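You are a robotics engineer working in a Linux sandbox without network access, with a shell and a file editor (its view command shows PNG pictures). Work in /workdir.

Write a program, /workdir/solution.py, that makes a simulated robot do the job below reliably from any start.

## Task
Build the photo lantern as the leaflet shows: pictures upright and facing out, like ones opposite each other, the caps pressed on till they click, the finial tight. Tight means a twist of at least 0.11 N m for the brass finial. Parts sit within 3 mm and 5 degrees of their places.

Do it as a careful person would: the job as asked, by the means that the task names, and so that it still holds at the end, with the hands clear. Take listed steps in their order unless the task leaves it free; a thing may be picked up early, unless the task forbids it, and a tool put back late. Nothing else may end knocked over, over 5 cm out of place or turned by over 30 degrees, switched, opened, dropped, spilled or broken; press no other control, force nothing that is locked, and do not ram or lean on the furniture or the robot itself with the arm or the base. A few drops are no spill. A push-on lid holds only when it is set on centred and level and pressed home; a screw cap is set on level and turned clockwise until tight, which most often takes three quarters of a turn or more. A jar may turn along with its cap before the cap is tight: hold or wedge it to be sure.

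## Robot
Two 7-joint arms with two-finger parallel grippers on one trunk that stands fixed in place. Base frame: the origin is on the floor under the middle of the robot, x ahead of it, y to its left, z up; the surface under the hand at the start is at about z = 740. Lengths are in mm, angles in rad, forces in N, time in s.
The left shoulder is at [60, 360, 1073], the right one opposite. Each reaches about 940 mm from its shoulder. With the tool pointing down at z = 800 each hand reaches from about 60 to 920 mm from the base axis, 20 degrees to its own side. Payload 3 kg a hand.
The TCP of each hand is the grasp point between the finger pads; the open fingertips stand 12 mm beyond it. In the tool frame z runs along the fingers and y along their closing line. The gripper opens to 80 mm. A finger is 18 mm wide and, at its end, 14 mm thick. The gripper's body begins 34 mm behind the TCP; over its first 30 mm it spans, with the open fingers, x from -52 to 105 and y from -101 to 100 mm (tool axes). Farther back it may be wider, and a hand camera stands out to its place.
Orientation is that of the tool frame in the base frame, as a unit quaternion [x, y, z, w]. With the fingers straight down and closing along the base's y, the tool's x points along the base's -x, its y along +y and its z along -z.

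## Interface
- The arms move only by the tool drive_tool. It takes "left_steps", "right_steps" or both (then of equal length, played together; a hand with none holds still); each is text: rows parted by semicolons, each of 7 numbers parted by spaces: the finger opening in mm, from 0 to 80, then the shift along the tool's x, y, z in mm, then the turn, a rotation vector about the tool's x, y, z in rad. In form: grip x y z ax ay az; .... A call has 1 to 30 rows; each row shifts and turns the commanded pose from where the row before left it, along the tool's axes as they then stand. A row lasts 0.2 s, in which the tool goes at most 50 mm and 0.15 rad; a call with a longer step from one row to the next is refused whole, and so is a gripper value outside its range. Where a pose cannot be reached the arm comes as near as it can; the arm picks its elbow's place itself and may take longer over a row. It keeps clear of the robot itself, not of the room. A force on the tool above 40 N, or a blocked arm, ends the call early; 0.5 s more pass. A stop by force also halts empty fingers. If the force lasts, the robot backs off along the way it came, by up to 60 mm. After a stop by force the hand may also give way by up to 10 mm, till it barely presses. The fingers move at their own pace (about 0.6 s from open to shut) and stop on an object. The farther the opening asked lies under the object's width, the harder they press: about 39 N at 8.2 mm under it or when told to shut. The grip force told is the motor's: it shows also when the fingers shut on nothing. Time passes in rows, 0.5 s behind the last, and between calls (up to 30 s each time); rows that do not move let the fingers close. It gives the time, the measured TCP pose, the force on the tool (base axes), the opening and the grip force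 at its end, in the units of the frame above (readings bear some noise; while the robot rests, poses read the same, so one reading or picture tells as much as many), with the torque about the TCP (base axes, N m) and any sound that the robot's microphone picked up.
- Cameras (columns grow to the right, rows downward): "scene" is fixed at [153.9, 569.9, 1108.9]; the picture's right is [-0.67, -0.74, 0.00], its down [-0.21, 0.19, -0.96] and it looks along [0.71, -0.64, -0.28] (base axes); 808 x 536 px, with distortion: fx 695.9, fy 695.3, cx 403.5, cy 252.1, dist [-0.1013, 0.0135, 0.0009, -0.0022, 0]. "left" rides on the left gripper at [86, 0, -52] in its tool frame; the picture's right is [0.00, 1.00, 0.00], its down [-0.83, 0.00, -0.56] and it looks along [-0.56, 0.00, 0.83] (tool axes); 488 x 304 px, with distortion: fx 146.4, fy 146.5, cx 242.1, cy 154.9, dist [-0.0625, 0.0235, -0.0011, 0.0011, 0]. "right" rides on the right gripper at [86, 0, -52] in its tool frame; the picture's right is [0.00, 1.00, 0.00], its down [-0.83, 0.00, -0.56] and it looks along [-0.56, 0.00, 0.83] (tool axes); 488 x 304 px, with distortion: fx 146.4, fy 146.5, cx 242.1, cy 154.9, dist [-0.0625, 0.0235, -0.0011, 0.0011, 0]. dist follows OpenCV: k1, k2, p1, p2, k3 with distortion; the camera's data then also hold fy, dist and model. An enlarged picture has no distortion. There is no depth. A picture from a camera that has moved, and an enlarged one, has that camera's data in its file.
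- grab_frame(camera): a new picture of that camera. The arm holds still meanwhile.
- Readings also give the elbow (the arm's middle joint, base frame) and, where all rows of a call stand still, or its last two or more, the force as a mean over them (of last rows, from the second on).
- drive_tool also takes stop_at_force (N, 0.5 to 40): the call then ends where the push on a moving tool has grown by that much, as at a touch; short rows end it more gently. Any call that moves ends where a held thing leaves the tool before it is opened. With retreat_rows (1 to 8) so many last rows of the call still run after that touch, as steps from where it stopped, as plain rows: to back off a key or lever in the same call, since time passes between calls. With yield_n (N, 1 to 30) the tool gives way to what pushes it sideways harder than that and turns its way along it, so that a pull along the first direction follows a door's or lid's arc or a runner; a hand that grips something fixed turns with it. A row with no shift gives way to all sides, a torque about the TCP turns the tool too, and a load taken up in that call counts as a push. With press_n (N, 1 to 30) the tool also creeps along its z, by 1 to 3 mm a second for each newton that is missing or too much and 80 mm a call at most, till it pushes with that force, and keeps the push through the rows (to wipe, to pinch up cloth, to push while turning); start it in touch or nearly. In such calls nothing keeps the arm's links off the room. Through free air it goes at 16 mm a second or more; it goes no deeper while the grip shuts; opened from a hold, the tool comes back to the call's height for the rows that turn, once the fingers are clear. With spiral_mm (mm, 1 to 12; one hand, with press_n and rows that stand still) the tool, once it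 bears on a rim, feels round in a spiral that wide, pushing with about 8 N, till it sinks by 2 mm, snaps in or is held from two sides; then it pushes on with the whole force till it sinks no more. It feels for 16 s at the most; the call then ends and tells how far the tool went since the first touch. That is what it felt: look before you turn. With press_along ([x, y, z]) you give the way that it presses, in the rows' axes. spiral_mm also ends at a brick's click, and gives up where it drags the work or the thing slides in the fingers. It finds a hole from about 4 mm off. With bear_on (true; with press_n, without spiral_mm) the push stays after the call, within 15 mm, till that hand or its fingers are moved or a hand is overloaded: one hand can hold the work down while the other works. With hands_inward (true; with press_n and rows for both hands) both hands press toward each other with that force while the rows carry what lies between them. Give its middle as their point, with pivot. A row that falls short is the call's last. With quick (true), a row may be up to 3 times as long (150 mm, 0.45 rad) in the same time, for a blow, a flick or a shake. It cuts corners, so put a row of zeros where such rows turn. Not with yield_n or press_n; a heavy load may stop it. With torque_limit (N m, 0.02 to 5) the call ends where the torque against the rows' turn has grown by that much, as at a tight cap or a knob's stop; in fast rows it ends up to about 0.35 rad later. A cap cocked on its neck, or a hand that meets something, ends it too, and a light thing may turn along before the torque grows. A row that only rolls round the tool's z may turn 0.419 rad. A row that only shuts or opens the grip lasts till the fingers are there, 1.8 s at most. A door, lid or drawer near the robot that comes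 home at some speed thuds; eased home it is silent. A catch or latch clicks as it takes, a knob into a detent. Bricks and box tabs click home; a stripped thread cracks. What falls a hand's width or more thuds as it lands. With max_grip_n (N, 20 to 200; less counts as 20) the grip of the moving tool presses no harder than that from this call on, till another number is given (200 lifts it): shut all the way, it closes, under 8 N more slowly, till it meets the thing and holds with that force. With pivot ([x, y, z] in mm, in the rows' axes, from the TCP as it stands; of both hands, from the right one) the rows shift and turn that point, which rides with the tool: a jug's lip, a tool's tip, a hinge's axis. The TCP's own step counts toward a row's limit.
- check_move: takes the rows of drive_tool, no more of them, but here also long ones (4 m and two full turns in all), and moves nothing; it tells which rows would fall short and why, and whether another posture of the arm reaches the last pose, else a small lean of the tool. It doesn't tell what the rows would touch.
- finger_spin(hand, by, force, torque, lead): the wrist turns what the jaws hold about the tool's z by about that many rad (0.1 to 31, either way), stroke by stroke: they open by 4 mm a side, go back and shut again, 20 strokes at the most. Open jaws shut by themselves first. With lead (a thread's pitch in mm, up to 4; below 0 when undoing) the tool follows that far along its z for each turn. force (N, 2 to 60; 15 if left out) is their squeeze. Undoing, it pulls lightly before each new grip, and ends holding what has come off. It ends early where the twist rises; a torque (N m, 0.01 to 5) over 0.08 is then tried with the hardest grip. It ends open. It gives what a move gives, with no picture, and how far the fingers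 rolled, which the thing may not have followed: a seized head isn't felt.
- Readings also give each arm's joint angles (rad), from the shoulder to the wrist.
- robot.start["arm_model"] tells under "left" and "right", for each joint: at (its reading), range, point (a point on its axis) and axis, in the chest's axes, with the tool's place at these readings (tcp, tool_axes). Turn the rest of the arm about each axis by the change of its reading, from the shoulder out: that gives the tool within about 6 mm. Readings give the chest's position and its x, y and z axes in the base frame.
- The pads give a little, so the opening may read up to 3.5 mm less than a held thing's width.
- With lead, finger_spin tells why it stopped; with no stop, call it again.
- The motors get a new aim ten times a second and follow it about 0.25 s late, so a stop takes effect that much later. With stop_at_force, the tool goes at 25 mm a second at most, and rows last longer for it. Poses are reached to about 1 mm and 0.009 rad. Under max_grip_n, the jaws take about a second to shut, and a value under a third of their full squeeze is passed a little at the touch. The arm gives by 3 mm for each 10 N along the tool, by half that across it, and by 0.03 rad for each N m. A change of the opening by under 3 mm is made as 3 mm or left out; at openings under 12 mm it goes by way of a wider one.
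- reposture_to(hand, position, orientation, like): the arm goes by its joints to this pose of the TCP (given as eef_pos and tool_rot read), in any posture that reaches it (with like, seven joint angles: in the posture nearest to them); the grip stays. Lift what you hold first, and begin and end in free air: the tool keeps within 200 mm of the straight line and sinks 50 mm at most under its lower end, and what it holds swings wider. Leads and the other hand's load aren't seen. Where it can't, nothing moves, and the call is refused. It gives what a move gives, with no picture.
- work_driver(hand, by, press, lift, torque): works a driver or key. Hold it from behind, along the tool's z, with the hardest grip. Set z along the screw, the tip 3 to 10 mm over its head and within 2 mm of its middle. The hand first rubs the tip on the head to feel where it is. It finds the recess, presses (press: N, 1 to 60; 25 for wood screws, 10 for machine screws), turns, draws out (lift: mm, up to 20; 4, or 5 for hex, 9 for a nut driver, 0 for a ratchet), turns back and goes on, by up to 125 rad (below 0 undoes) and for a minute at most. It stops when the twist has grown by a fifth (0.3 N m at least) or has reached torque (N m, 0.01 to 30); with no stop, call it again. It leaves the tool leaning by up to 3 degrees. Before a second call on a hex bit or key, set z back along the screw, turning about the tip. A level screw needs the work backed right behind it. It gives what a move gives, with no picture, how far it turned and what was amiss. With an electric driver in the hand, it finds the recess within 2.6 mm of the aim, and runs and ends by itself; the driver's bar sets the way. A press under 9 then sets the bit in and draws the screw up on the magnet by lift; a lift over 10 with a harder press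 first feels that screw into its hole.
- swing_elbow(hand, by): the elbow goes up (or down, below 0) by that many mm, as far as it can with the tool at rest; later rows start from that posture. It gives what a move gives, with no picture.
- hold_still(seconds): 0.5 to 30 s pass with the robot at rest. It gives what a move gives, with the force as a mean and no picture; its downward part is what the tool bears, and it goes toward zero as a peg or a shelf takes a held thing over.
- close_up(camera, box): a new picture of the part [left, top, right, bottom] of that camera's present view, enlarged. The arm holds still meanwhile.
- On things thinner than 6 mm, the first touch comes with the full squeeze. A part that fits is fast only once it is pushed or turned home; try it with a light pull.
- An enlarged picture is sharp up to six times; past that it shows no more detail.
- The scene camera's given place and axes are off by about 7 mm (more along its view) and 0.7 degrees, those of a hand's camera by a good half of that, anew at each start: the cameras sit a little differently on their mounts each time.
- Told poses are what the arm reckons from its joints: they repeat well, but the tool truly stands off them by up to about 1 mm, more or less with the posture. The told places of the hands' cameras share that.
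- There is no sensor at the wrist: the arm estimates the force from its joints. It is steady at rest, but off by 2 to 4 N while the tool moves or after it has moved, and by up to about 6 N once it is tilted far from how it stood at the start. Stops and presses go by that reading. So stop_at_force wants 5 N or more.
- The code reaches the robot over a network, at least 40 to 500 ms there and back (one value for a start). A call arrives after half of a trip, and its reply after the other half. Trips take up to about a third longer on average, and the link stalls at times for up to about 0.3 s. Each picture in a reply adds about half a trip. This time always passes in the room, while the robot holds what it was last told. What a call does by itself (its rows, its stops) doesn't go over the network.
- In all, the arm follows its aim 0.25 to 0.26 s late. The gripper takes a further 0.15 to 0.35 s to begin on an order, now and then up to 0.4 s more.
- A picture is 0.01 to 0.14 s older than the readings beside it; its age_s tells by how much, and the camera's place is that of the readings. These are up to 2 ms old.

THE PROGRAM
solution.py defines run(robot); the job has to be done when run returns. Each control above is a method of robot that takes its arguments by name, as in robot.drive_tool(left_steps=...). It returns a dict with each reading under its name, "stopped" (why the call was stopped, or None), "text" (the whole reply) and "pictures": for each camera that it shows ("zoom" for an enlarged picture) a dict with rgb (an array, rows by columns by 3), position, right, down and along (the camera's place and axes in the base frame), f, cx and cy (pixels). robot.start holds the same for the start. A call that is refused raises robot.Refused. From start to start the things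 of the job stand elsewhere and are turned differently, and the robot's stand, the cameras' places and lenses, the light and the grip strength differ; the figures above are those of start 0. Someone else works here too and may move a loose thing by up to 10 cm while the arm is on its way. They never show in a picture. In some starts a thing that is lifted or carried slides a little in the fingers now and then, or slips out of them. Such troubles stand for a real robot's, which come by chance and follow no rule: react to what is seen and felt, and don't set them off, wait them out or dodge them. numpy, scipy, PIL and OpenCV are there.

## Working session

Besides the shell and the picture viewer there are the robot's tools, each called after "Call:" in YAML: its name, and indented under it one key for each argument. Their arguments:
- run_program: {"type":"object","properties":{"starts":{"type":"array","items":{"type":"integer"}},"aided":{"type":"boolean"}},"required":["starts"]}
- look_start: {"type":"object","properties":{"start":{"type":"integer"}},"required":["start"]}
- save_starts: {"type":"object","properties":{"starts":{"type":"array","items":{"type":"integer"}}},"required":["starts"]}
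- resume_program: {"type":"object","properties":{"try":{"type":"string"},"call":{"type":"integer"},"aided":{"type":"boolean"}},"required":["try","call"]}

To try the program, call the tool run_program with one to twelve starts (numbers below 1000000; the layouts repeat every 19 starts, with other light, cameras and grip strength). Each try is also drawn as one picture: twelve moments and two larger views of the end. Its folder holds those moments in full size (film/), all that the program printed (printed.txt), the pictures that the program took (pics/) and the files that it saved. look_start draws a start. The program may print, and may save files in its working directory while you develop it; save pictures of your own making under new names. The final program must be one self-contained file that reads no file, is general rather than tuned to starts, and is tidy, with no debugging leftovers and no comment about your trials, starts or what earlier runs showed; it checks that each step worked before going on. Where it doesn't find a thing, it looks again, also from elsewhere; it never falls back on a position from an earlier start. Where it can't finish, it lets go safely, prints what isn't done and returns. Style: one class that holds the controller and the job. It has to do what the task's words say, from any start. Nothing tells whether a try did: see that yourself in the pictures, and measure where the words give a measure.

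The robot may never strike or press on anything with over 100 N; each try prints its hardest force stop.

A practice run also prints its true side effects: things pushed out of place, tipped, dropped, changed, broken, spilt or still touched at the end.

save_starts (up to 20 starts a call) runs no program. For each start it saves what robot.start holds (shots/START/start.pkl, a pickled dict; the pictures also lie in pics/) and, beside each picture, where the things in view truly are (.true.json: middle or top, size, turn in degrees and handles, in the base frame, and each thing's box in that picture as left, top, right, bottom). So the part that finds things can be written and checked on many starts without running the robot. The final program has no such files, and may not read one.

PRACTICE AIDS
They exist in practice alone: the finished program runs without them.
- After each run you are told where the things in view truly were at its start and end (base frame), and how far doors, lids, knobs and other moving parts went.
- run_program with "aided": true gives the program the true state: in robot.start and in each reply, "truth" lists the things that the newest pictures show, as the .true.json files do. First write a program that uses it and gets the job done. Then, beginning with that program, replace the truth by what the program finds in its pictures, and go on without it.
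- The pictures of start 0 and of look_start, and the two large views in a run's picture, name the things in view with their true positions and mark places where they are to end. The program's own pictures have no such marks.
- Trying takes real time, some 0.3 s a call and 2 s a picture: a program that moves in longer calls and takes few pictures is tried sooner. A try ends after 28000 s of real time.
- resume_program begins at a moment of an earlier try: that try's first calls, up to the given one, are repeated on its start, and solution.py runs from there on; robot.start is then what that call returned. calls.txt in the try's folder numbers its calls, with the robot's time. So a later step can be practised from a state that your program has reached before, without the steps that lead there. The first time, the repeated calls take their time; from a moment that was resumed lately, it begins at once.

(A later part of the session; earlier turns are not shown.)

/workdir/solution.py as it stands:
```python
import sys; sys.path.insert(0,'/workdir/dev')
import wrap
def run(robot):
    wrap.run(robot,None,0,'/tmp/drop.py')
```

```bash
cd /workdir/dev; ls; wc -l p*.py; cat build.py; cat /tmp/drop.py; ls ../runs | tail -20
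```

```text
__pycache__
around.sh
build.py
fits.py
job.py
kin.py
lib.py
lk.py
mont.py
off.py
p1_geo.py
p2_shapes.py
p3_fit.py
p4_find.py
p5_job.py
p5_old.py
sv.py
wrap.py
   209 p1_geo.py
   119 p2_shapes.py
   159 p3_fit.py
   144 p4_find.py
  1161 p5_job.py
   973 p5_old.py
  2765 total
import sys
src=''.join(open(f'/workdir/dev/{f}.py').read() for f in('p1_geo','p2_shapes','p3_fit','p4_find','p5_job'))
open('/workdir/dev/job.py','w').write(src)
if len(sys.argv)>1 and sys.argv[1]=='final':open('/workdir/solution.py','w').write(src)
else:open('/workdir/solution.py','w').write("import sys; sys.path.insert(0,'/workdir/dev')\nimport wrap\ndef run(robot):\n    wrap.run(robot,%s)\n"%', '.join(sys.argv[1:]))
import random
def main(b):
    seed=int(os.getcwd().split('start')[-1]) if 'start' in os.getcwd() else int(abs(b.state['left_eef_pos'][0])*10)
    rnd=random.Random(seed);b.get_ready()
    for kind in rnd.sample(['light','tube','post','post','frame','cap','cap','roof','finial'],5):
        try:
            b.log('==== drop',kind,b.robot.n)
            b.seek(kind)
            thing=rnd.choice(b.loose(kind));plan=b.handle(thing,thing.T);b.take(plan);h=plan.hand
            b.go(h,[pose((rnd.uniform(0,15),0,rnd.uniform(60,110)))@h.aim@pose(turn=(rnd.uniform(-.3,.3),rnd.uniform(-.4,.4),0))])
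            h.load=None;thing.doubtful=True;b.set_grip(h,80);b.back_off();b.take_stock();b.seek(kind)
            for _ in range(4):
                fallen=[t for t in b.loose(kind) if has_fallen(t) and KIT[kind].waist]
                if fallen:
                    d={k:v for k,v in vars(b).items() if k!='robot'};d['state']={k:v for k,v in b.state.items() if k!='pictures'};pickle.dump(d,open(f'state{b.robot.n}.pkl','wb'))
                    plan=b.plan_setting_up(fallen[0]);b.take(plan);b.set_down(plan);b.seek(kind)
            b.log('RESULT',kind,'missing',b.missing(kind),[(middle_of(t).round(),round(lean_of(t.T)/DEG)) for t in b.loose(kind)])
        except job.Setback as e:
            b.log('RESULT',kind,'SETBACK',e)
            try:
                b.back_off()
                for h in b.hands:
                    if h.load:b.set_down(h.plan)
                b.take_stock()
            except job.Setback as e:b.log('RESULT again',e);return
025_start110
025_start111
025_start112
026_start1
026_start102
026_start104
026_start105
026_start109
026_start110
026_start111
026_start113
026_start114
026_start116
026_start117
026_start15
027_start118
028_start0
028_start104
028_start15
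028_start5
```

```bash
cd /workdir/dev; cat p1_geo.py p2_shapes.py
```

```text
"""Builds the photo lantern of the leaflet with two arms and three cameras."""
import contextlib
import functools
import itertools
import math
from types import SimpleNamespace as Record

import cv2
import numpy as np
from scipy import ndimage
from scipy.optimize import linear_sum_assignment
from scipy.spatial import KDTree
from scipy.spatial.transform import Rotation

UP = np.array([0.0, 0.0, 1.0])
DEG = math.pi / 180


# ---------------------------------------------------------------- poses

def pose(at=(0, 0, 0), turn=(0, 0, 0)):
    """4x4 pose from a place and a rotation vector."""
    T = np.eye(4)
    T[:3, :3] = cv2.Rodrigues(np.array(turn, float))[0]
    T[:3, 3] = at
    return T


def upright(x, y, z, yaw=0.0):
    return pose((x, y, z), (0, 0, yaw))


def inv(T):
    U = np.eye(4)
    U[:3, :3] = T[:3, :3].T
    U[:3, 3] = -T[:3, :3].T @ T[:3, 3]
    return U


def place(T, points):
    return np.asarray(points, float) @ T[:3, :3].T + T[:3, 3]


def raised(T, height):
    return pose((0, 0, height)) @ T


def turn_of(T):
    return Rotation.from_matrix(T[:3, :3]).as_rotvec()


def yaw_of(T):
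    return math.atan2(T[1, 0], T[0, 0])


def lean_of(T):
    return math.acos(min(1.0, max(-1.0, T[2, 2])))


def gap(A, B):
    """Distance and angle between two poses."""
    D = inv(A) @ B
    return float(np.linalg.norm(D[:3, 3])), float(np.linalg.norm(turn_of(D)))


def wrap(angle, period=2 * math.pi):
    return (angle + period / 2) % period - period / 2


def unit(v):
    v = np.asarray(v, float)
    return v / np.maximum(np.linalg.norm(v, axis=-1, keepdims=True), 1e-9)


def tool_pose(at, yaw=0.0, tilt=0.0):
    """Fingers down, the camera looking along the heading yaw; tilt swings the fingers ahead."""
    return upright(*at, yaw) @ pose(turn=(0, math.pi - tilt, 0))


# ---------------------------------------------------------------- solids and their edges

DARK, PALE, WARM, PLAIN = (-1, 0, 0), (1, 0, 0), (0, 1, 0), (0, 0, 0)


def loft(profile, tone, square=False, at=(0, 0), depth=None, solid=True, rims=None, sides=None):
    """A round or square body from its (z, half width) profile, with the edges a camera sees.

    rims and sides pick the profile's corners and stretches that show as edges (all by default).
    """
    part = Record(planes=[], cones=[], lines=[], rings=[], walls=[], tone=np.array(tone, np.float32))
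    x, y = at

    def corners(z, r):
        return [(x + a * r, y + b * (depth or r), z) for a, b in ((1, 1), (-1, 1), (-1, -1), (1, -1))]

    for i, (z, r) in enumerate(profile):
        if rims is None or i in rims:
            if square:
                c = corners(z, r)
                part.lines += zip(c, c[1:] + c[:1])
            else:
                part.rings.append((x, y, z, r))
    for i, ((z0, r0), (z1, r1)) in enumerate(zip(profile, profile[1:])):
        if z1 <= z0:
            continue
        if sides is None or i in sides:
            if square:
                part.lines += zip(corners(z0, r0), corners(z1, r1))
            else:
                part.walls.append((x, y, z0, r0, z1, r1))
        if solid:
            k = (r1 - r0) / (z1 - z0)
            r = r0 - k * z0
            ky, ry = (0, depth) if depth else (k, r)
            part.planes.append([(0, 0, -1, -z0), (0, 0, 1, z1), (1, 0, -k, r + x), (-1, 0, -k, r - x),
                                (0, 1, -ky, ry + y), (0, -1, -ky, ry - y)])
            part.cones.append((x, y, 1e3, 0) if square else (x, y, r, k))
    return part


def block(x, y, z, tone=PLAIN, edges=False):
    """A box given by its three spans."""
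    shown = None if edges else ()
    return loft([(h, (x[1] - x[0]) / 2) for h in z], tone, True, (sum(x) / 2, sum(y) / 2),
                (y[1] - y[0]) / 2, rims=shown, sides=shown)


def strokes(lines, tone):
    part = loft([], tone)
    part.lines = list(lines)
    return part


def merge(*parts):
    """One part, of the first one's tone."""
    whole = loft([], parts[0].tone)
    for key in ("planes", "cones", "lines", "rings", "walls"):
        setattr(whole, key, [item for part in parts for item in getattr(part, key)])
    return whole


def blocked(parts, eye, points, margin=0.0, reach=1.0):
    """Whether the rays from eye through points meet the parts before reach (1: at the point)."""
    planes = np.array([p for part in parts for p in part.planes], float).reshape(-1, 6, 4)
    cones = np.array([c for part in parts for c in part.cones], float).reshape(-1, 4)
    ray = points - eye
    room = planes[..., 3] - margin - planes[..., :3] @ eye
    rate = (ray @ planes[..., :3].reshape(-1, 3).T).reshape(len(ray), -1, 6)
    t = room / np.where(np.abs(rate) < 1e-9, 1e-9, rate)
    enter = np.maximum(np.where(rate <= -1e-9, t, 0).max(axis=2), 0)
    leave = np.minimum(np.where(rate > -1e-9, t, reach).min(axis=2), reach)
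    off = eye[:2] - cones[:, :2]
    radius = cones[:, 2] - margin + cones[:, 3] * eye[2]
    grow = ray[:, 2:] * cones[:, 3]
    a = (ray[:, :2] ** 2).sum(axis=1)[:, None] - grow ** 2
    b = ray[:, :2] @ off.T - grow * radius
    c = (off ** 2).sum(axis=1) - radius ** 2
    middle = np.clip(-b / np.where(np.abs(a) < 1e-9, 1e-9, a), enter, np.maximum(enter, leave))
    least = np.min([(a * s + 2 * b) * s + c for s in (enter, middle, leave)], axis=0)
    return ((enter < leave) & (least < 0)).any(axis=1)


def edge_points(part, eye, step):
    """Points and directions along a part's edges and along its round walls' outlines."""
    lines = list(part.lines)
    for x, y, z0, r0, z1, r1 in part.walls:
        away = math.hypot(eye[0] - x, eye[1] - y)
        ratio = (r0 + (r1 - r0) * (eye[2] - z0) / (z1 - z0)) / max(away, 1e-6)
        if abs(ratio) < 1:
            for sign in (1, -1):
                a = math.atan2(eye[1] - y, eye[0] - x) + sign * math.acos(ratio)
                lines.append([(x + r * math.cos(a), y + r * math.sin(a), z) for z, r in ((z0, r0), (z1, r1))])
    points, ways = [np.zeros((0, 3))], [np.zeros((0, 3))]
    for a, b in np.array(lines, float).reshape(-1, 2, 3):
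        n = max(1, int(np.linalg.norm(b - a) / step))
        points.append(a + np.outer((np.arange(n) + 0.5) / n, b - a))
        ways.append(np.tile(unit(b - a), (n, 1)))
    for x, y, z, r in part.rings:
        a = np.linspace(0, 2 * math.pi, max(12, int(2 * math.pi * r / step)), endpoint=False)
        points.append(np.c_[x + r * np.cos(a), y + r * np.sin(a), np.full(len(a), z)])
        ways.append(np.c_[-np.sin(a), np.cos(a), np.zeros(len(a))])
    return np.vstack(points), np.vstack(ways)


def outline(shape, eye, step):
    """A shape's edge points seen from eye, their directions, and the colour step expected across each."""
    found = []
    for part in shape:
        points, ways = edge_points(part, eye, step)
        sight = unit(points - eye)
        across = np.cross(sight, ways)
        keep = np.linalg.norm(across, axis=1) > 0.25
        keep &= ~blocked(shape, eye, points - 0.4 * sight, 0.12) if keep.any() else keep
        points, ways, across = points[keep], ways[keep], unit(across[keep])
        if not len(points):
            continue
        side = np.zeros(len(points))
        keep = np.ones(len(points), bool)
        if part.planes:
            plus, minus, far_plus, far_minus = (blocked([part], eye, points + d * across, reach=9.0)
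                                                for d in (0.15, -0.15, 1.2, -1.2))
            side = plus * 1.0 - minus
            keep = (side != 0) | (far_plus & far_minus)
        found.append((points[keep], ways[keep], side[keep, None] * part.tone))
    if not found:
        return np.zeros((0, 3)), np.zeros((0, 3)), np.zeros((0, 3))
    return tuple(np.vstack(column) for column in zip(*found))


# ---------------------------------------------------------------- the kit and the hands (mm)

ROD = 45.0
CORNERS = [(ROD, ROD), (ROD, -ROD), (-ROD, ROD), (-ROD, -ROD)]
DECK, POCKET_FLOOR, ROD_TOP = 24.0, 20.0, 128.0
POST_TOP = POCKET_FLOOR + 92
FRAME_TOP = POST_TOP + 8
NECK_TOP = FRAME_TOP + 38
CAP_TOP = 15.2

SHAPES = {
    "base": [merge(loft([(2, 64), (DECK, 64)], WARM, True, rims=[1]),
                   *[loft([(DECK, 9.75)], WARM, True, at) for at in CORNERS]),
             merge(loft([(DECK, 23.9), (31.3, 23.9)], DARK), loft([(31.3, 19.75)], DARK)),
             *[loft([(DECK, 2.5), (ROD_TOP - 1.5, 2.5), (ROD_TOP, 1.5)], PLAIN, at=at, rims=[2], sides=[0])
               for at in CORNERS]],
    "light": [loft([(1, 18.9), (21.8, 18.9), (22.4, 18.2)], PALE, rims=[0, 2], sides=[0]),
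              loft([(22.5, 2), (28.5, 3.7), (39.5, 0.6)], PLAIN, rims=[], sides=[1])],
    "tube": [merge(loft([(0, 28), (70, 28)], PALE), loft([(70, 24.9)], PALE))],
    "post": [loft([(0, 8.3), (3, 9.1), (89, 9.1), (92, 8.3)], DARK, True, rims=[0, 3])],
    "pane": [block((-1.2, 1.2), (-39.4, 39.4), (0, 86), edges=True)],
    "frame": [merge(*[block(x, y, (0, 8), WARM) for wide, bar in [((-58, 58), (33, 58)), ((-58, 58), (-58, -33))]
                      for x, y in ((wide, bar), (bar, wide))],
                    loft([(0, 58), (8, 58)], WARM, True, solid=False), loft([(8, 33), (0, 33)], WARM, True),
                    *[loft([(8, 3.05)], WARM, at=at) for at in CORNERS])],
    "cap": [loft([(0, 7.4), (12.2, 7.4), (CAP_TOP, 4)], PLAIN)],
    "roof": [merge(loft([(0, 30.5), (2, 32), (7, 32), (7, 36.5), (10.2, 36.5), (30, 11)], DARK, True,
                        rims=[0, 3, 4], sides=[3, 4]),
                   loft([(30, 10.8), (45.2, 10.8)], DARK, rims=[1])),
             loft([(45.2, 2.9), (53.2, 2.9)], PLAIN, rims=[])],
    "finial": [loft([(0, 12), (10.2, 12), (10.2, 9.3), (13.3, 4), (19.2, 7.3), (26.3, 3.7)], PLAIN,
                    rims=[0, 1, 5], sides=[0, 4])],
    "rail": [block((-18, 18), (-52, 52), (-8, 14))],
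    "board": [block((-28, 28), (-28, 28), (-12, 0)), loft([(0, 2.5), (20, 2.5)], PLAIN)],
    "leaflet": [block((0, 2), (-225, 225), (0, 300))],
}
SHAPES["dog"] = SHAPES["hills"] = SHAPES["pane"]
LEAFLET_LEAN = 0.45

CAMERA_MOUNT = pose((86, 0, -52))
CAMERA_MOUNT[:3, :3] = Rotation.from_matrix([[0, -0.8268, -0.5625], [1, 0, 0], [0, -0.5625, 0.8268]]).as_matrix()
FINGER_TIP = 11.5


def hand_boxes(opening):
    """The hand in the tool frame as boxes of x, y and z spans; the first four are the fingers."""
    w = opening / 2
    fingers = [((-x, x), sorted((s * (w + near), s * (w + far))), z) for s in (1, -1)
               for x, near, far, z in ((9, 0, 14.5, (-6, FINGER_TIP)), (10.5, 7, 26, (-34, -6)))]
    return np.array(fingers + [((-21, 21), (-102, 102), (-60, -34)), ((-31, 31), (-102, 102), (-105, -60)),
                               ((-53, -25), (-30, 30), (-97, -52)), ((25, 80), (-6, 6), (-105, -66)),
                               ((72, 108), (-15, 15), (-90, -46)), ((-48, 48), (-48, 48), (-260, -105))], float)


def finger_depth(tilt):
    """How far the fingers reach below the TCP at a tilt in degrees."""
    return FINGER_TIP * math.cos(tilt * DEG) + 9 * abs(math.sin(tilt * DEG))


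def hand_corners(opening):
    return np.array([corner for box in hand_boxes(opening) for corner in itertools.product(*box)])


def hand_shape(opening, own_view):
    """What of a hand can hide things from its own camera, or from another one."""
    return [block(*box) for box in hand_boxes(opening)[:4 if own_view else None]]


def finger_marks(opening):
    """The two faces of each dark finger pad that a hand's camera sees, with their clear edges."""
    parts = []
    for s in (1, -1):
        def at(x, y, z):
            return x, s * (opening / 2 + y), z
        front = block((8.75, 8.8), sorted((s * opening / 2, s * (opening / 2 + 9.45))), (-6.3, 9.2), DARK)
        front.lines = [(at(8.8, 9.45, -4.5), at(8.8, 9.45, 8)), (at(8.8, 2, 9.2), at(8.8, 8, 9.2))]
        back = block((-8.1, 8.8), sorted((s * opening / 2, s * (opening / 2 + 8.1))), (-6.3, -6.25), DARK)
        back.lines = [(at(7, 8.1, -6.3), at(-7, 8.1, -6.3)), (at(-8.1, 1.5, -6.3), at(-8.1, 7, -6.3))]
        parts += [front, back]
    return parts


def skin(shape):
    """Points all over a shape's surface, for clearance checks."""
    points = [edge_points(part, np.array([0.0, 0.0, 1e4]), 4.0)[0] for part in shape]
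    for part in shape:
        for planes, (x, y, r, k) in zip(np.array(part.planes, float), part.cones):
            z0, z1 = -planes[0, 3], planes[1, 3]
            step = 4.0 if z1 - z0 < 150 else 12.0
            for z in np.linspace(z0, z1, 2 + int((z1 - z0) / step)):
                if r < 1e3:
                    layer = loft([(z, r + k * z)], PLAIN, at=(x, y))
                else:
                    layer = loft([(z, planes[2, 3] - x - planes[2, 2] * z)], PLAIN, True, (x, y),
                                 planes[4, 3] - y - planes[4, 2] * z)
                points.append(edge_points(layer, None, step + 2)[0])
    return np.vstack(points)


SKINS = {kind: skin(shape) for kind, shape in SHAPES.items()}
MIDDLES = {kind: (points.min(axis=0) + points.max(axis=0)) / 2 for kind, points in SKINS.items()}


def resting(kind, lean):
    """The pose of a thing that rests at this lean, with its middle over the origin."""
    T = pose(turn=(0, lean * DEG, 0))
    return pose((*-place(T, MIDDLES[kind])[:2], -place(T, SKINS[kind])[:, 2].min())) @ T


def box_distance(boxes, points, way):
    """Least distance from boxes to points that pass by them along a way; below zero inside one."""
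    if not len(points):
        return math.inf
    ahead = np.maximum(boxes[:, 2].T[:, None] - points[:, 2:], 0) / way[2]
    outside = np.abs(points[:, None] + ahead[..., None] * way - boxes.mean(axis=2)) - np.ptp(boxes, axis=2) / 2
    worst = outside.max(axis=3)
    return float(worst.min() if worst.min() < 0 else np.linalg.norm(np.maximum(outside, 0), axis=3).min())
```

```bash
cd /workdir/dev; cat p3_fit.py p4_find.py
```

```text
# ---------------------------------------------------------------- fitting shapes to pictures

def make_view(picture, camera, tool_at=None):
    """An undistorted picture with its camera's told pose and its light, warmth and green channels."""
    told, tool = pose(picture["position"]), None
    told[:3, :3] = Rotation.from_matrix(np.array([picture[k] for k in ("right", "down", "along")]).T).as_matrix()
    if tool_at is not None:
        tool = told @ inv(CAMERA_MOUNT)
        tool[:3, 3] = tool_at
        told = tool @ CAMERA_MOUNT
    rgb = picture["rgb"].astype(np.float32)
    mix = np.array([[1 / 3, 1 / 3, 1 / 3], [0.5, 0, -0.5], [-0.25, 0.5, -0.25]], np.float32)
    return Record(camera=camera, told=told, T=told, tool=tool, f=picture["f"], rgb=rgb,
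                  centre=np.array([picture["cx"], picture["cy"]]), size=np.array(rgb.shape[1::-1]),
                  channels=cv2.GaussianBlur(rgb @ mix.T, (0, 0), 0.8))


def project(view, points):
    """Pixels and depths of points in the base frame."""
    local = place(inv(view.T), points)
    depth = local[..., 2]
    return view.centre + view.f * local[..., :2] / np.maximum(depth, 1.0)[..., None], depth


def sample(image, pixels):
    pixels = pixels.astype(np.float32)
    return cv2.remap(image, pixels[..., 0], pixels[..., 1], cv2.INTER_LINEAR, borderMode=cv2.BORDER_REPLICATE)


def sighting(view, shape, T, moves, others=()):
    """A shape expected at T in a view. moves: (unknown's name, its frame, sign); others may hide it."""
    return Record(view=view, shape=shape, T=T, moves=list(moves), others=list(others))


def moved(s, values):
    T = s.T
    for name, frame, sign in s.moves:
        step = pose(values[name][:3], values[name][3:])
        T = frame @ (step if sign > 0 else inv(step)) @ inv(frame) @ T
    return pose(T[:3, 3], turn_of(T))


def scan_edges(s, values, radius):
    """How strong an edge the picture shows at each pixel across the shape's expected edges."""
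    view, T = s.view, moved(s, values)
    eye = view.T[:3, 3]
    scale = view.f / max(np.linalg.norm(T[:3, 3] - eye), 60.0)
    local, ways, tone = outline(s.shape, place(inv(T), eye), max(0.7, 7 / scale))
    points = place(T, local)
    pixels, depth = project(view, points)
    keep = (depth > 20) & (pixels > 4).all(axis=1) & (pixels < view.size - 5).all(axis=1)
    for shape, U in s.others:
        if keep.any():
            back = inv(U)
            ends = points[keep] - 2.5 * unit(points[keep] - eye)
            keep[keep] = ~blocked(shape, place(back, eye), place(back, ends), -0.3)
    if keep.sum() < 3:
        return None
    local, points, pixels, depth, tone = local[keep], points[keep], pixels[keep], depth[keep], tone[keep]
    along = unit(project(view, points + 0.1 * ways[keep] @ T[:3, :3].T)[0] - pixels)
    normal = np.c_[-along[:, 1], along[:, 0]]
    reach = np.maximum(radius * view.f / depth, 2.0)
    half = int(min(reach.max(), 120)) + 3
    offsets = np.arange(-half, half + 1)
    line = pixels[:, None] + offsets[None, :, None] * normal[:, None]
    profile = np.mean([sample(view.channels, line + d * along[:, None]) for d in (-2.5, -1.2, 0, 1.2, 2.5)], axis=0)
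    slope = np.gradient(profile, axis=1)
    signed = np.maximum((slope * tone[:, None]).sum(axis=2), 0)
    strength = np.where(tone.any(axis=1)[:, None], signed, np.linalg.norm(slope, axis=2))
    return Record(sighting=s, local=local, pixels=pixels, normal=normal, reach=reach, offsets=offsets,
                  strength=strength, scale=view.f / depth, outer=tone.any(axis=1))


def edge_slopes(scan, values, columns):
    """The edges' present offsets in pixels, and how these change with each unknown."""
    s = scan.sighting
    points = place(moved(s, values), scan.local)
    pixels, depth = project(s.view, points)
    ray = (pixels - s.view.centre) / s.view.f
    push = np.c_[scan.normal, -(scan.normal * ray).sum(axis=1)] @ s.view.T[:3, :3].T * (s.view.f / depth)[:, None]
    J = np.zeros((len(points), 6 * len(columns)))
    for name, frame, sign in s.moves:
        k = 6 * columns.index(name)
        J[:, k:k + 3] += sign * push @ frame[:3, :3]
        J[:, k + 3:k + 6] += sign * np.cross(points - frame[:3, 3], push) @ frame[:3, :3]
    return ((pixels - scan.pixels) * scan.normal).sum(axis=1), J


def pick_edges(scan):
    """For each edge point the offset of the likeliest edge in the picture, and how clear that is."""
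    g, rows = scan.strength, np.arange(len(scan.strength))
    peak = (g >= np.roll(g, 1, axis=1)) & (g > np.roll(g, -1, axis=1))
    nearness = scan.offsets / scan.reach[:, None]
    merit = np.where(peak & (np.abs(nearness) <= 1), g / (g + 12) * np.exp(-0.7 * nearness ** 2), 0)
    merit[:, [0, -1]] = 0
    k = np.clip(merit.argmax(axis=1), 1, g.shape[1] - 2)
    before, best, after = g[rows, k - 1], g[rows, k], g[rows, k + 1]
    offset = scan.offsets[k] + np.clip(0.5 * (after - before) / np.maximum(2 * best - before - after, 1e-6), -1, 1)
    return offset, np.where(merit.max(axis=1) > 0, best ** 2 / (best ** 2 + 3.0 ** 2), 0)


def vote(sightings, values, name, spans, radius):
    """Set one unknown to the point of a grid (spans: axis -> (half width, step)) with most edge support."""
    columns = list(values)
    axes = [np.arange(-int(w / d), int(w / d) + 1) * d for w, d in spans.values()]
    grid = np.array(list(itertools.product(*axes)), np.float32)
    support = np.zeros(len(grid))
    for s in sightings:
        scan = scan_edges(s, values, radius)
        if scan is None:
            continue
        J = edge_slopes(scan, values, columns)[1][:, [6 * columns.index(name) + axis for axis in spans]]
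        blur = 0.4 * np.abs(J * [d for _, d in spans.values()]).max(axis=1).mean()
        clear = ndimage.maximum_filter1d(scan.strength / (scan.strength + 8), 1 + 2 * int(blur), axis=1)
        clear = ndimage.gaussian_filter1d(clear, max(blur, 0.7), axis=1)
        some = np.arange(0, len(J), 1 + len(J) // 400)
        k = np.clip(np.rint(grid @ J[some].T).astype(int) - scan.offsets[0], 0, len(scan.offsets) - 1)
        support += clear[some, k].sum(axis=1) * len(J) / len(some)
    values[name][list(spans)] += grid[support.argmax()]


def refine(sightings, values, spreads, radii):
    """Robust least squares of the unknowns (six numbers each, with these prior spreads) on the edges.

    Leaves in each sighting how many edge points it has and what share of them the picture bears out.
    """
    columns = [name for name in values if any(name == move[0] for s in sightings for move in s.moves)]
    spread = np.maximum(np.concatenate([spreads[name] for name in columns]), 1e-7)
    x = np.concatenate([values[name] for name in columns])
    H = np.eye(len(x))
    for radius in radii:
        scans = [scan for scan in (scan_edges(s, values, radius) for s in sightings) if scan is not None]
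        picks = [pick_edges(scan) for scan in scans]
        for s in sightings:
            s.count, s.share = 0, 0.0
        for tolerance in (0.5, 0.3, 0.2):
            H, g = np.eye(len(x)), -x / spread
            for scan, (offset, clarity) in zip(scans, picks):
                now, J = edge_slopes(scan, values, columns)
                miss = offset - now
                weight = clarity / (1 + (miss / np.maximum(tolerance * scan.reach, 0.6)) ** 2) / 2.0 ** 2
                J = J * spread
                H += J.T @ (J * weight[:, None])
                g += J.T @ (miss * weight)
                good = (np.abs(miss) < np.maximum(0.4 * scan.scale, 1.0)) & (clarity > 0.3)
                counted = scan.outer if scan.outer.sum() >= 10 else np.ones(len(good), bool)
                scan.sighting.count, scan.sighting.share = int(counted.sum()), float(good[counted].mean())
            x = x + np.linalg.solve(H, g) * spread
            values.update({name: x[6 * i:6 * i + 6].copy() for i, name in enumerate(columns)})
    doubt = np.sqrt(np.diag(np.linalg.inv(H))) * spread
    return {name: doubt[6 * i:6 * i + 6] for i, name in enumerate(columns)}


def support_of(sightings, blind=0.0, unseen=0):
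    """The share of the expected edges, and so many more, that the pictures bear out; blind if next to none shows."""
    total = sum(s.count for s in sightings)
    return sum(s.count * s.share for s in sightings) / (total + unseen) if total >= 12 else blind


# ---------------------------------------------------------------- finding things by their colours

WORK_X, WORK_Y, CELL = (530.0, 1060.0), (-470.0, 470.0), 2.0


def circle(r, z, n=8):
    return [(r * math.cos(a), r * math.sin(a), z) for a in np.arange(n) * 2 * math.pi / n]


def square(r, z, along=(-0.8, 0.0, 0.8)):
    return [p for a in along for p in ((r, a * r, z), (-r, a * r, z), (a * r, r, z), (a * r, -r, z))]


def sheet(ys, zs, lean=0.0):
    return [(z * math.sin(lean), y, z * math.cos(lean)) for y in ys for z in zs]


# For each kind: the height of its foot over the table, the turns to try, and where colours are (+) or are not (-).
LOOKS = {
    "base": (0, np.arange(-45, 45, 6), [("wood", 1, square(58, 24) + square(32, 24, [0])), ("dark", 0.5, circle(22, 28)),
                                       ("wood", -0.7, square(72, 24))]),
    "frame": (8, np.arange(-45, 45, 6), [("wood", 1, square(53, 8) + square(38, 8)), ("wood", -0.6, square(66, 8)),
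                                        ("wood", -0.8, square(20, 8))]),
    "roof": (0, np.arange(-45, 45, 6), [("dark", 1, square(31, 12) + square(18, 24)), ("dark", -0.9, square(44, 8))]),
    "post": (12, [0], [("dark", 1, [p for z in (8, 28, 48, 68, 88) for p in circle(4, z, 4)]),
                       ("dark", -0.5, [p for z in (16, 48, 80) for p in circle(20, z)]),
                       ("dark", -0.3, [(0, 0, 110)]), ("wood", 0.5, circle(14, 0))]),
    "cap": (0, [0], [("brass", 1, circle(3.5, 8)), ("brass", -0.8, circle(15, 8)), ("wood", -0.8, circle(18, 8))]),
    "finial": (0, [0], [("brass", 1, circle(9.5, 4) + circle(3, 20, 4)), ("wood", -0.8, circle(26, 8))]),
    "light": (0, [0], [("pale", 1, circle(15, 22) + circle(9, 22)), ("pale", -0.9, circle(30, 16))]),
    "tube": (0, [0], [("pale", 1, circle(26.5, 70, 16)), ("pale", -0.6, circle(35, 70, 16)), ("wood", -1, circle(18, 40)),
                      ("pale", -0.3, circle(19, 70))]),
    "hills": (8, np.arange(-42, 43, 7), [("sky", 0.5, sheet((-35, 0, 20, 35), (72, 82))),
                                        ("green", 0.5, sheet((-35, -12, 12, 35), (20, 32))),
                                        ("sky", -0.4, sheet((-45, 45), (64, 80)) + sheet((-20, 20), [94])),
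                                        ("green", -0.4, sheet((-45, 45), (20, 32)) + sheet((-20, 20), [8]))]),
    "dog": (8, np.arange(-42, 43, 7), [("pink", 0.7, sheet([-36], (64, 72, 82)) + sheet((-24, -12, 0, 36), [84])),
                                      ("dark", 0.3, sheet((-32, 34), (24, 40))), ("pale", 0.2, sheet((-8, 4), (20, 32))),
                                      ("pink", -0.5, sheet((-45, 45), (64, 80)) + sheet((-20, 20), [94]))]),
    "leaflet": (0, np.arange(-20, 21, 4), [("pale", 1, sheet(range(-200, 201, 25), (5, 12, 40), LEAFLET_LEAN)),
                                          ("pale", -1, sheet(range(-200, 201, 25), [-10], 1.5)),
                                          ("pale", -0.3, sheet((-225, 225), (12, 40), LEAFLET_LEAN))]),
}

# For what may have fallen: its colour, and the leans at which it comes to rest on the bare table.
RESTS = {"light": ("pale", (0, 90, 138)), "tube": ("pale", (0, 90)), "post": ("dark", (0, 90)), "frame": ("wood", (0,)),
         "cap": ("brass", (0, 90, 180)), "roof": ("dark", (0, 126)), "finial": ("brass", (0, 90, 117))}


def fallen_look(kind, lean):
    """The like of a LOOKS entry for a thing that rests on the table at this lean."""
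    if not lean:
        return 0, *LOOKS[kind][1:]
    colour, points = RESTS[kind][0], place(resting(kind, lean), SKINS[kind])
    low, high, middle = points.min(axis=0) - 10, points.max(axis=0) + 10, points.mean(axis=0)
    inside = middle + 0.75 * (points[::len(points) // 30] - middle)
    outside = [(x, y, middle[2]) for x in (low[0], 0, high[0]) for y in (low[1], 0, high[1]) if x or y]
    return 0, np.arange(0, 360, 15), [(colour, 1, inside), (colour, -0.7, outside), ("wood", -0.5 * (colour == "brass"), outside)]


def colour_plan(views, table, masks):
    """Views from one place, laid on the table's plane and told apart by colour against the table's own.

    The fingers are left out, and so is what lies behind each set of points in masks.
    """
    origin, size = np.array([WORK_X[0] - 80, WORK_Y[0] - 180]), (650, 400)
    y, x = np.meshgrid(np.arange(size[0]) * CELL + origin[1], np.arange(size[1]) * CELL + origin[0])
    ground = np.stack([x, y, np.full_like(x, table)], axis=-1)
    total, weight = np.zeros(x.shape + (3,)), np.zeros(x.shape)
    for view in views:
        free = np.ones(view.rgb.shape[:2], np.float32)
        fingers = [place(view.tool, list(itertools.product(*box))) for box in hand_boxes(view.opening)[:4]]
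        for points in fingers + masks:
            pixels, depth = project(view, points)
            if depth.min() > 10:
                cv2.fillConvexPoly(free, cv2.convexHull(pixels.astype(np.int32)), 0.0)
        pixels, depth = project(view, ground)
        inside = (depth > 20) & (pixels > 1).all(axis=2) & (pixels < view.size - 2).all(axis=2)
        share = inside * sample(free, pixels) * view.f ** 2
        total += share[..., None] * sample(cv2.GaussianBlur(view.rgb, (0, 0), 0.7), pixels)
        weight += share
    seen = weight > 1
    rgb = total / np.maximum(weight, 1)[..., None]
    top = seen & (x > 570) & (x < 920) & (np.abs(y) < 400)
    top = rgb[top if top.sum() > 500 else seen] + 1
    grey = top.mean(axis=1, keepdims=True)
    rgb = rgb / (np.median(top / grey, axis=0) * np.median(grey))
    r, g, b = np.moveaxis(rgb, 2, 0)
    light, whole = rgb.mean(axis=2), rgb.sum(axis=2) + 0.3
    warmth, greenness = (r - b) / whole, (g - (r + b) / 2) / whole

    def above(value, low, high):
        return np.clip((value - low) / (high - low), 0, 1)

    maps = dict(wood=above(warmth, 0.10, 0.18) * above(greenness, -0.06, -0.03) * above((r - g) / whole, 0.0, 0.03),
                brass=above((g - b) / whole, 0.11, 0.18) * above((r - g) / whole, 0.0, 0.03),
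                dark=above(-light, -0.72, -0.55) * above(-np.abs(warmth), -0.2, -0.12),
                pale=above(light, 1.15, 1.4) * above(-np.abs(warmth), -0.16, -0.1),
                green=above(greenness, 0.05, 0.1) * above((g - r) / whole, 0.0, 0.04),
                sky=above(-warmth, 0.03, 0.08) * above(light, 0.7, 0.9),
                pink=above((r - g) / whole, 0.04, 0.08) * above(-(g - b) / whole, -0.06, -0.03),
                seen=1.0)
    return Record(views=views, eye=views[0].T[:3, 3], table=table, origin=origin,
                  maps={name: (share * seen).astype(np.float32) for name, share in maps.items()})


def propose(plans, kind, count, look=None):
    """The likeliest places of a kind of thing in some colour plans, as (score, pose); near views count most."""
    foot, turns, probes = look or LOOKS[kind]
    pad = 120
    nx, ny = (int((span[1] - span[0]) / CELL) for span in (WORK_X, WORK_Y))
    corner = np.array([WORK_X[0], WORK_Y[0]])
    cells = corner + CELL * np.moveaxis(np.indices((nx + 2 * pad, ny + 2 * pad)) - pad, 0, 2)
    nearness = [((((cells - plan.eye[:2]) / 300) ** 2).sum(axis=2) + 1).astype(np.float32) ** -1.5 for plan in plans]

    def lifted(plan, colour, z):
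        k = (plan.eye[2] - plan.table) / max(plan.eye[2] - plan.table - z, 20.0)
        shift = (plan.eye[:2] + k * (corner - pad * CELL - plan.eye[:2]) - plan.origin) / CELL
        return cv2.warpAffine(plan.maps[colour], np.array([[k, 0, shift[1]], [0, k, shift[0]]]),
                              cells.shape[1::-1], flags=cv2.INTER_LINEAR | cv2.WARP_INVERSE_MAP)

    @functools.lru_cache(64)
    def level(colour, z):
        shown, seen = (sum(w * lifted(plan, c, z) for plan, w in zip(plans, nearness)) for c in (colour, "seen"))
        return shown / (seen + 1e-4)

    best, best_turn = np.full((nx, ny), -9.0, np.float32), np.zeros((nx, ny))
    for turn in np.array(turns) * DEG:
        score = np.zeros((nx, ny), np.float32)
        for colour, weight, points in probes:
            for x, y, z in place(upright(0, 0, foot, turn), points):
                i, j = pad + round(x / CELL), pad + round(y / CELL)
                score += weight / len(points) * level(colour, 2 * round(z / 2))[i:i + nx, j:j + ny]
        best_turn[score > best] = turn
        best = np.maximum(best, score)
    best = cv2.GaussianBlur(best, (0, 0), 0.8)
    found = []
    while len(found) < count and best.max() > 0.2:
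        i, j = np.unravel_index(best.argmax(), best.shape)
        found.append((float(best[i, j]), upright(*cells[pad + i, pad + j], plans[0].table + foot, best_turn[i, j])))
        cv2.circle(best, (int(j), int(i)), int(max(np.abs(SKINS[kind][:, :2]).max() * 0.8, 20) / CELL), -9.0, -1)
    return found
```

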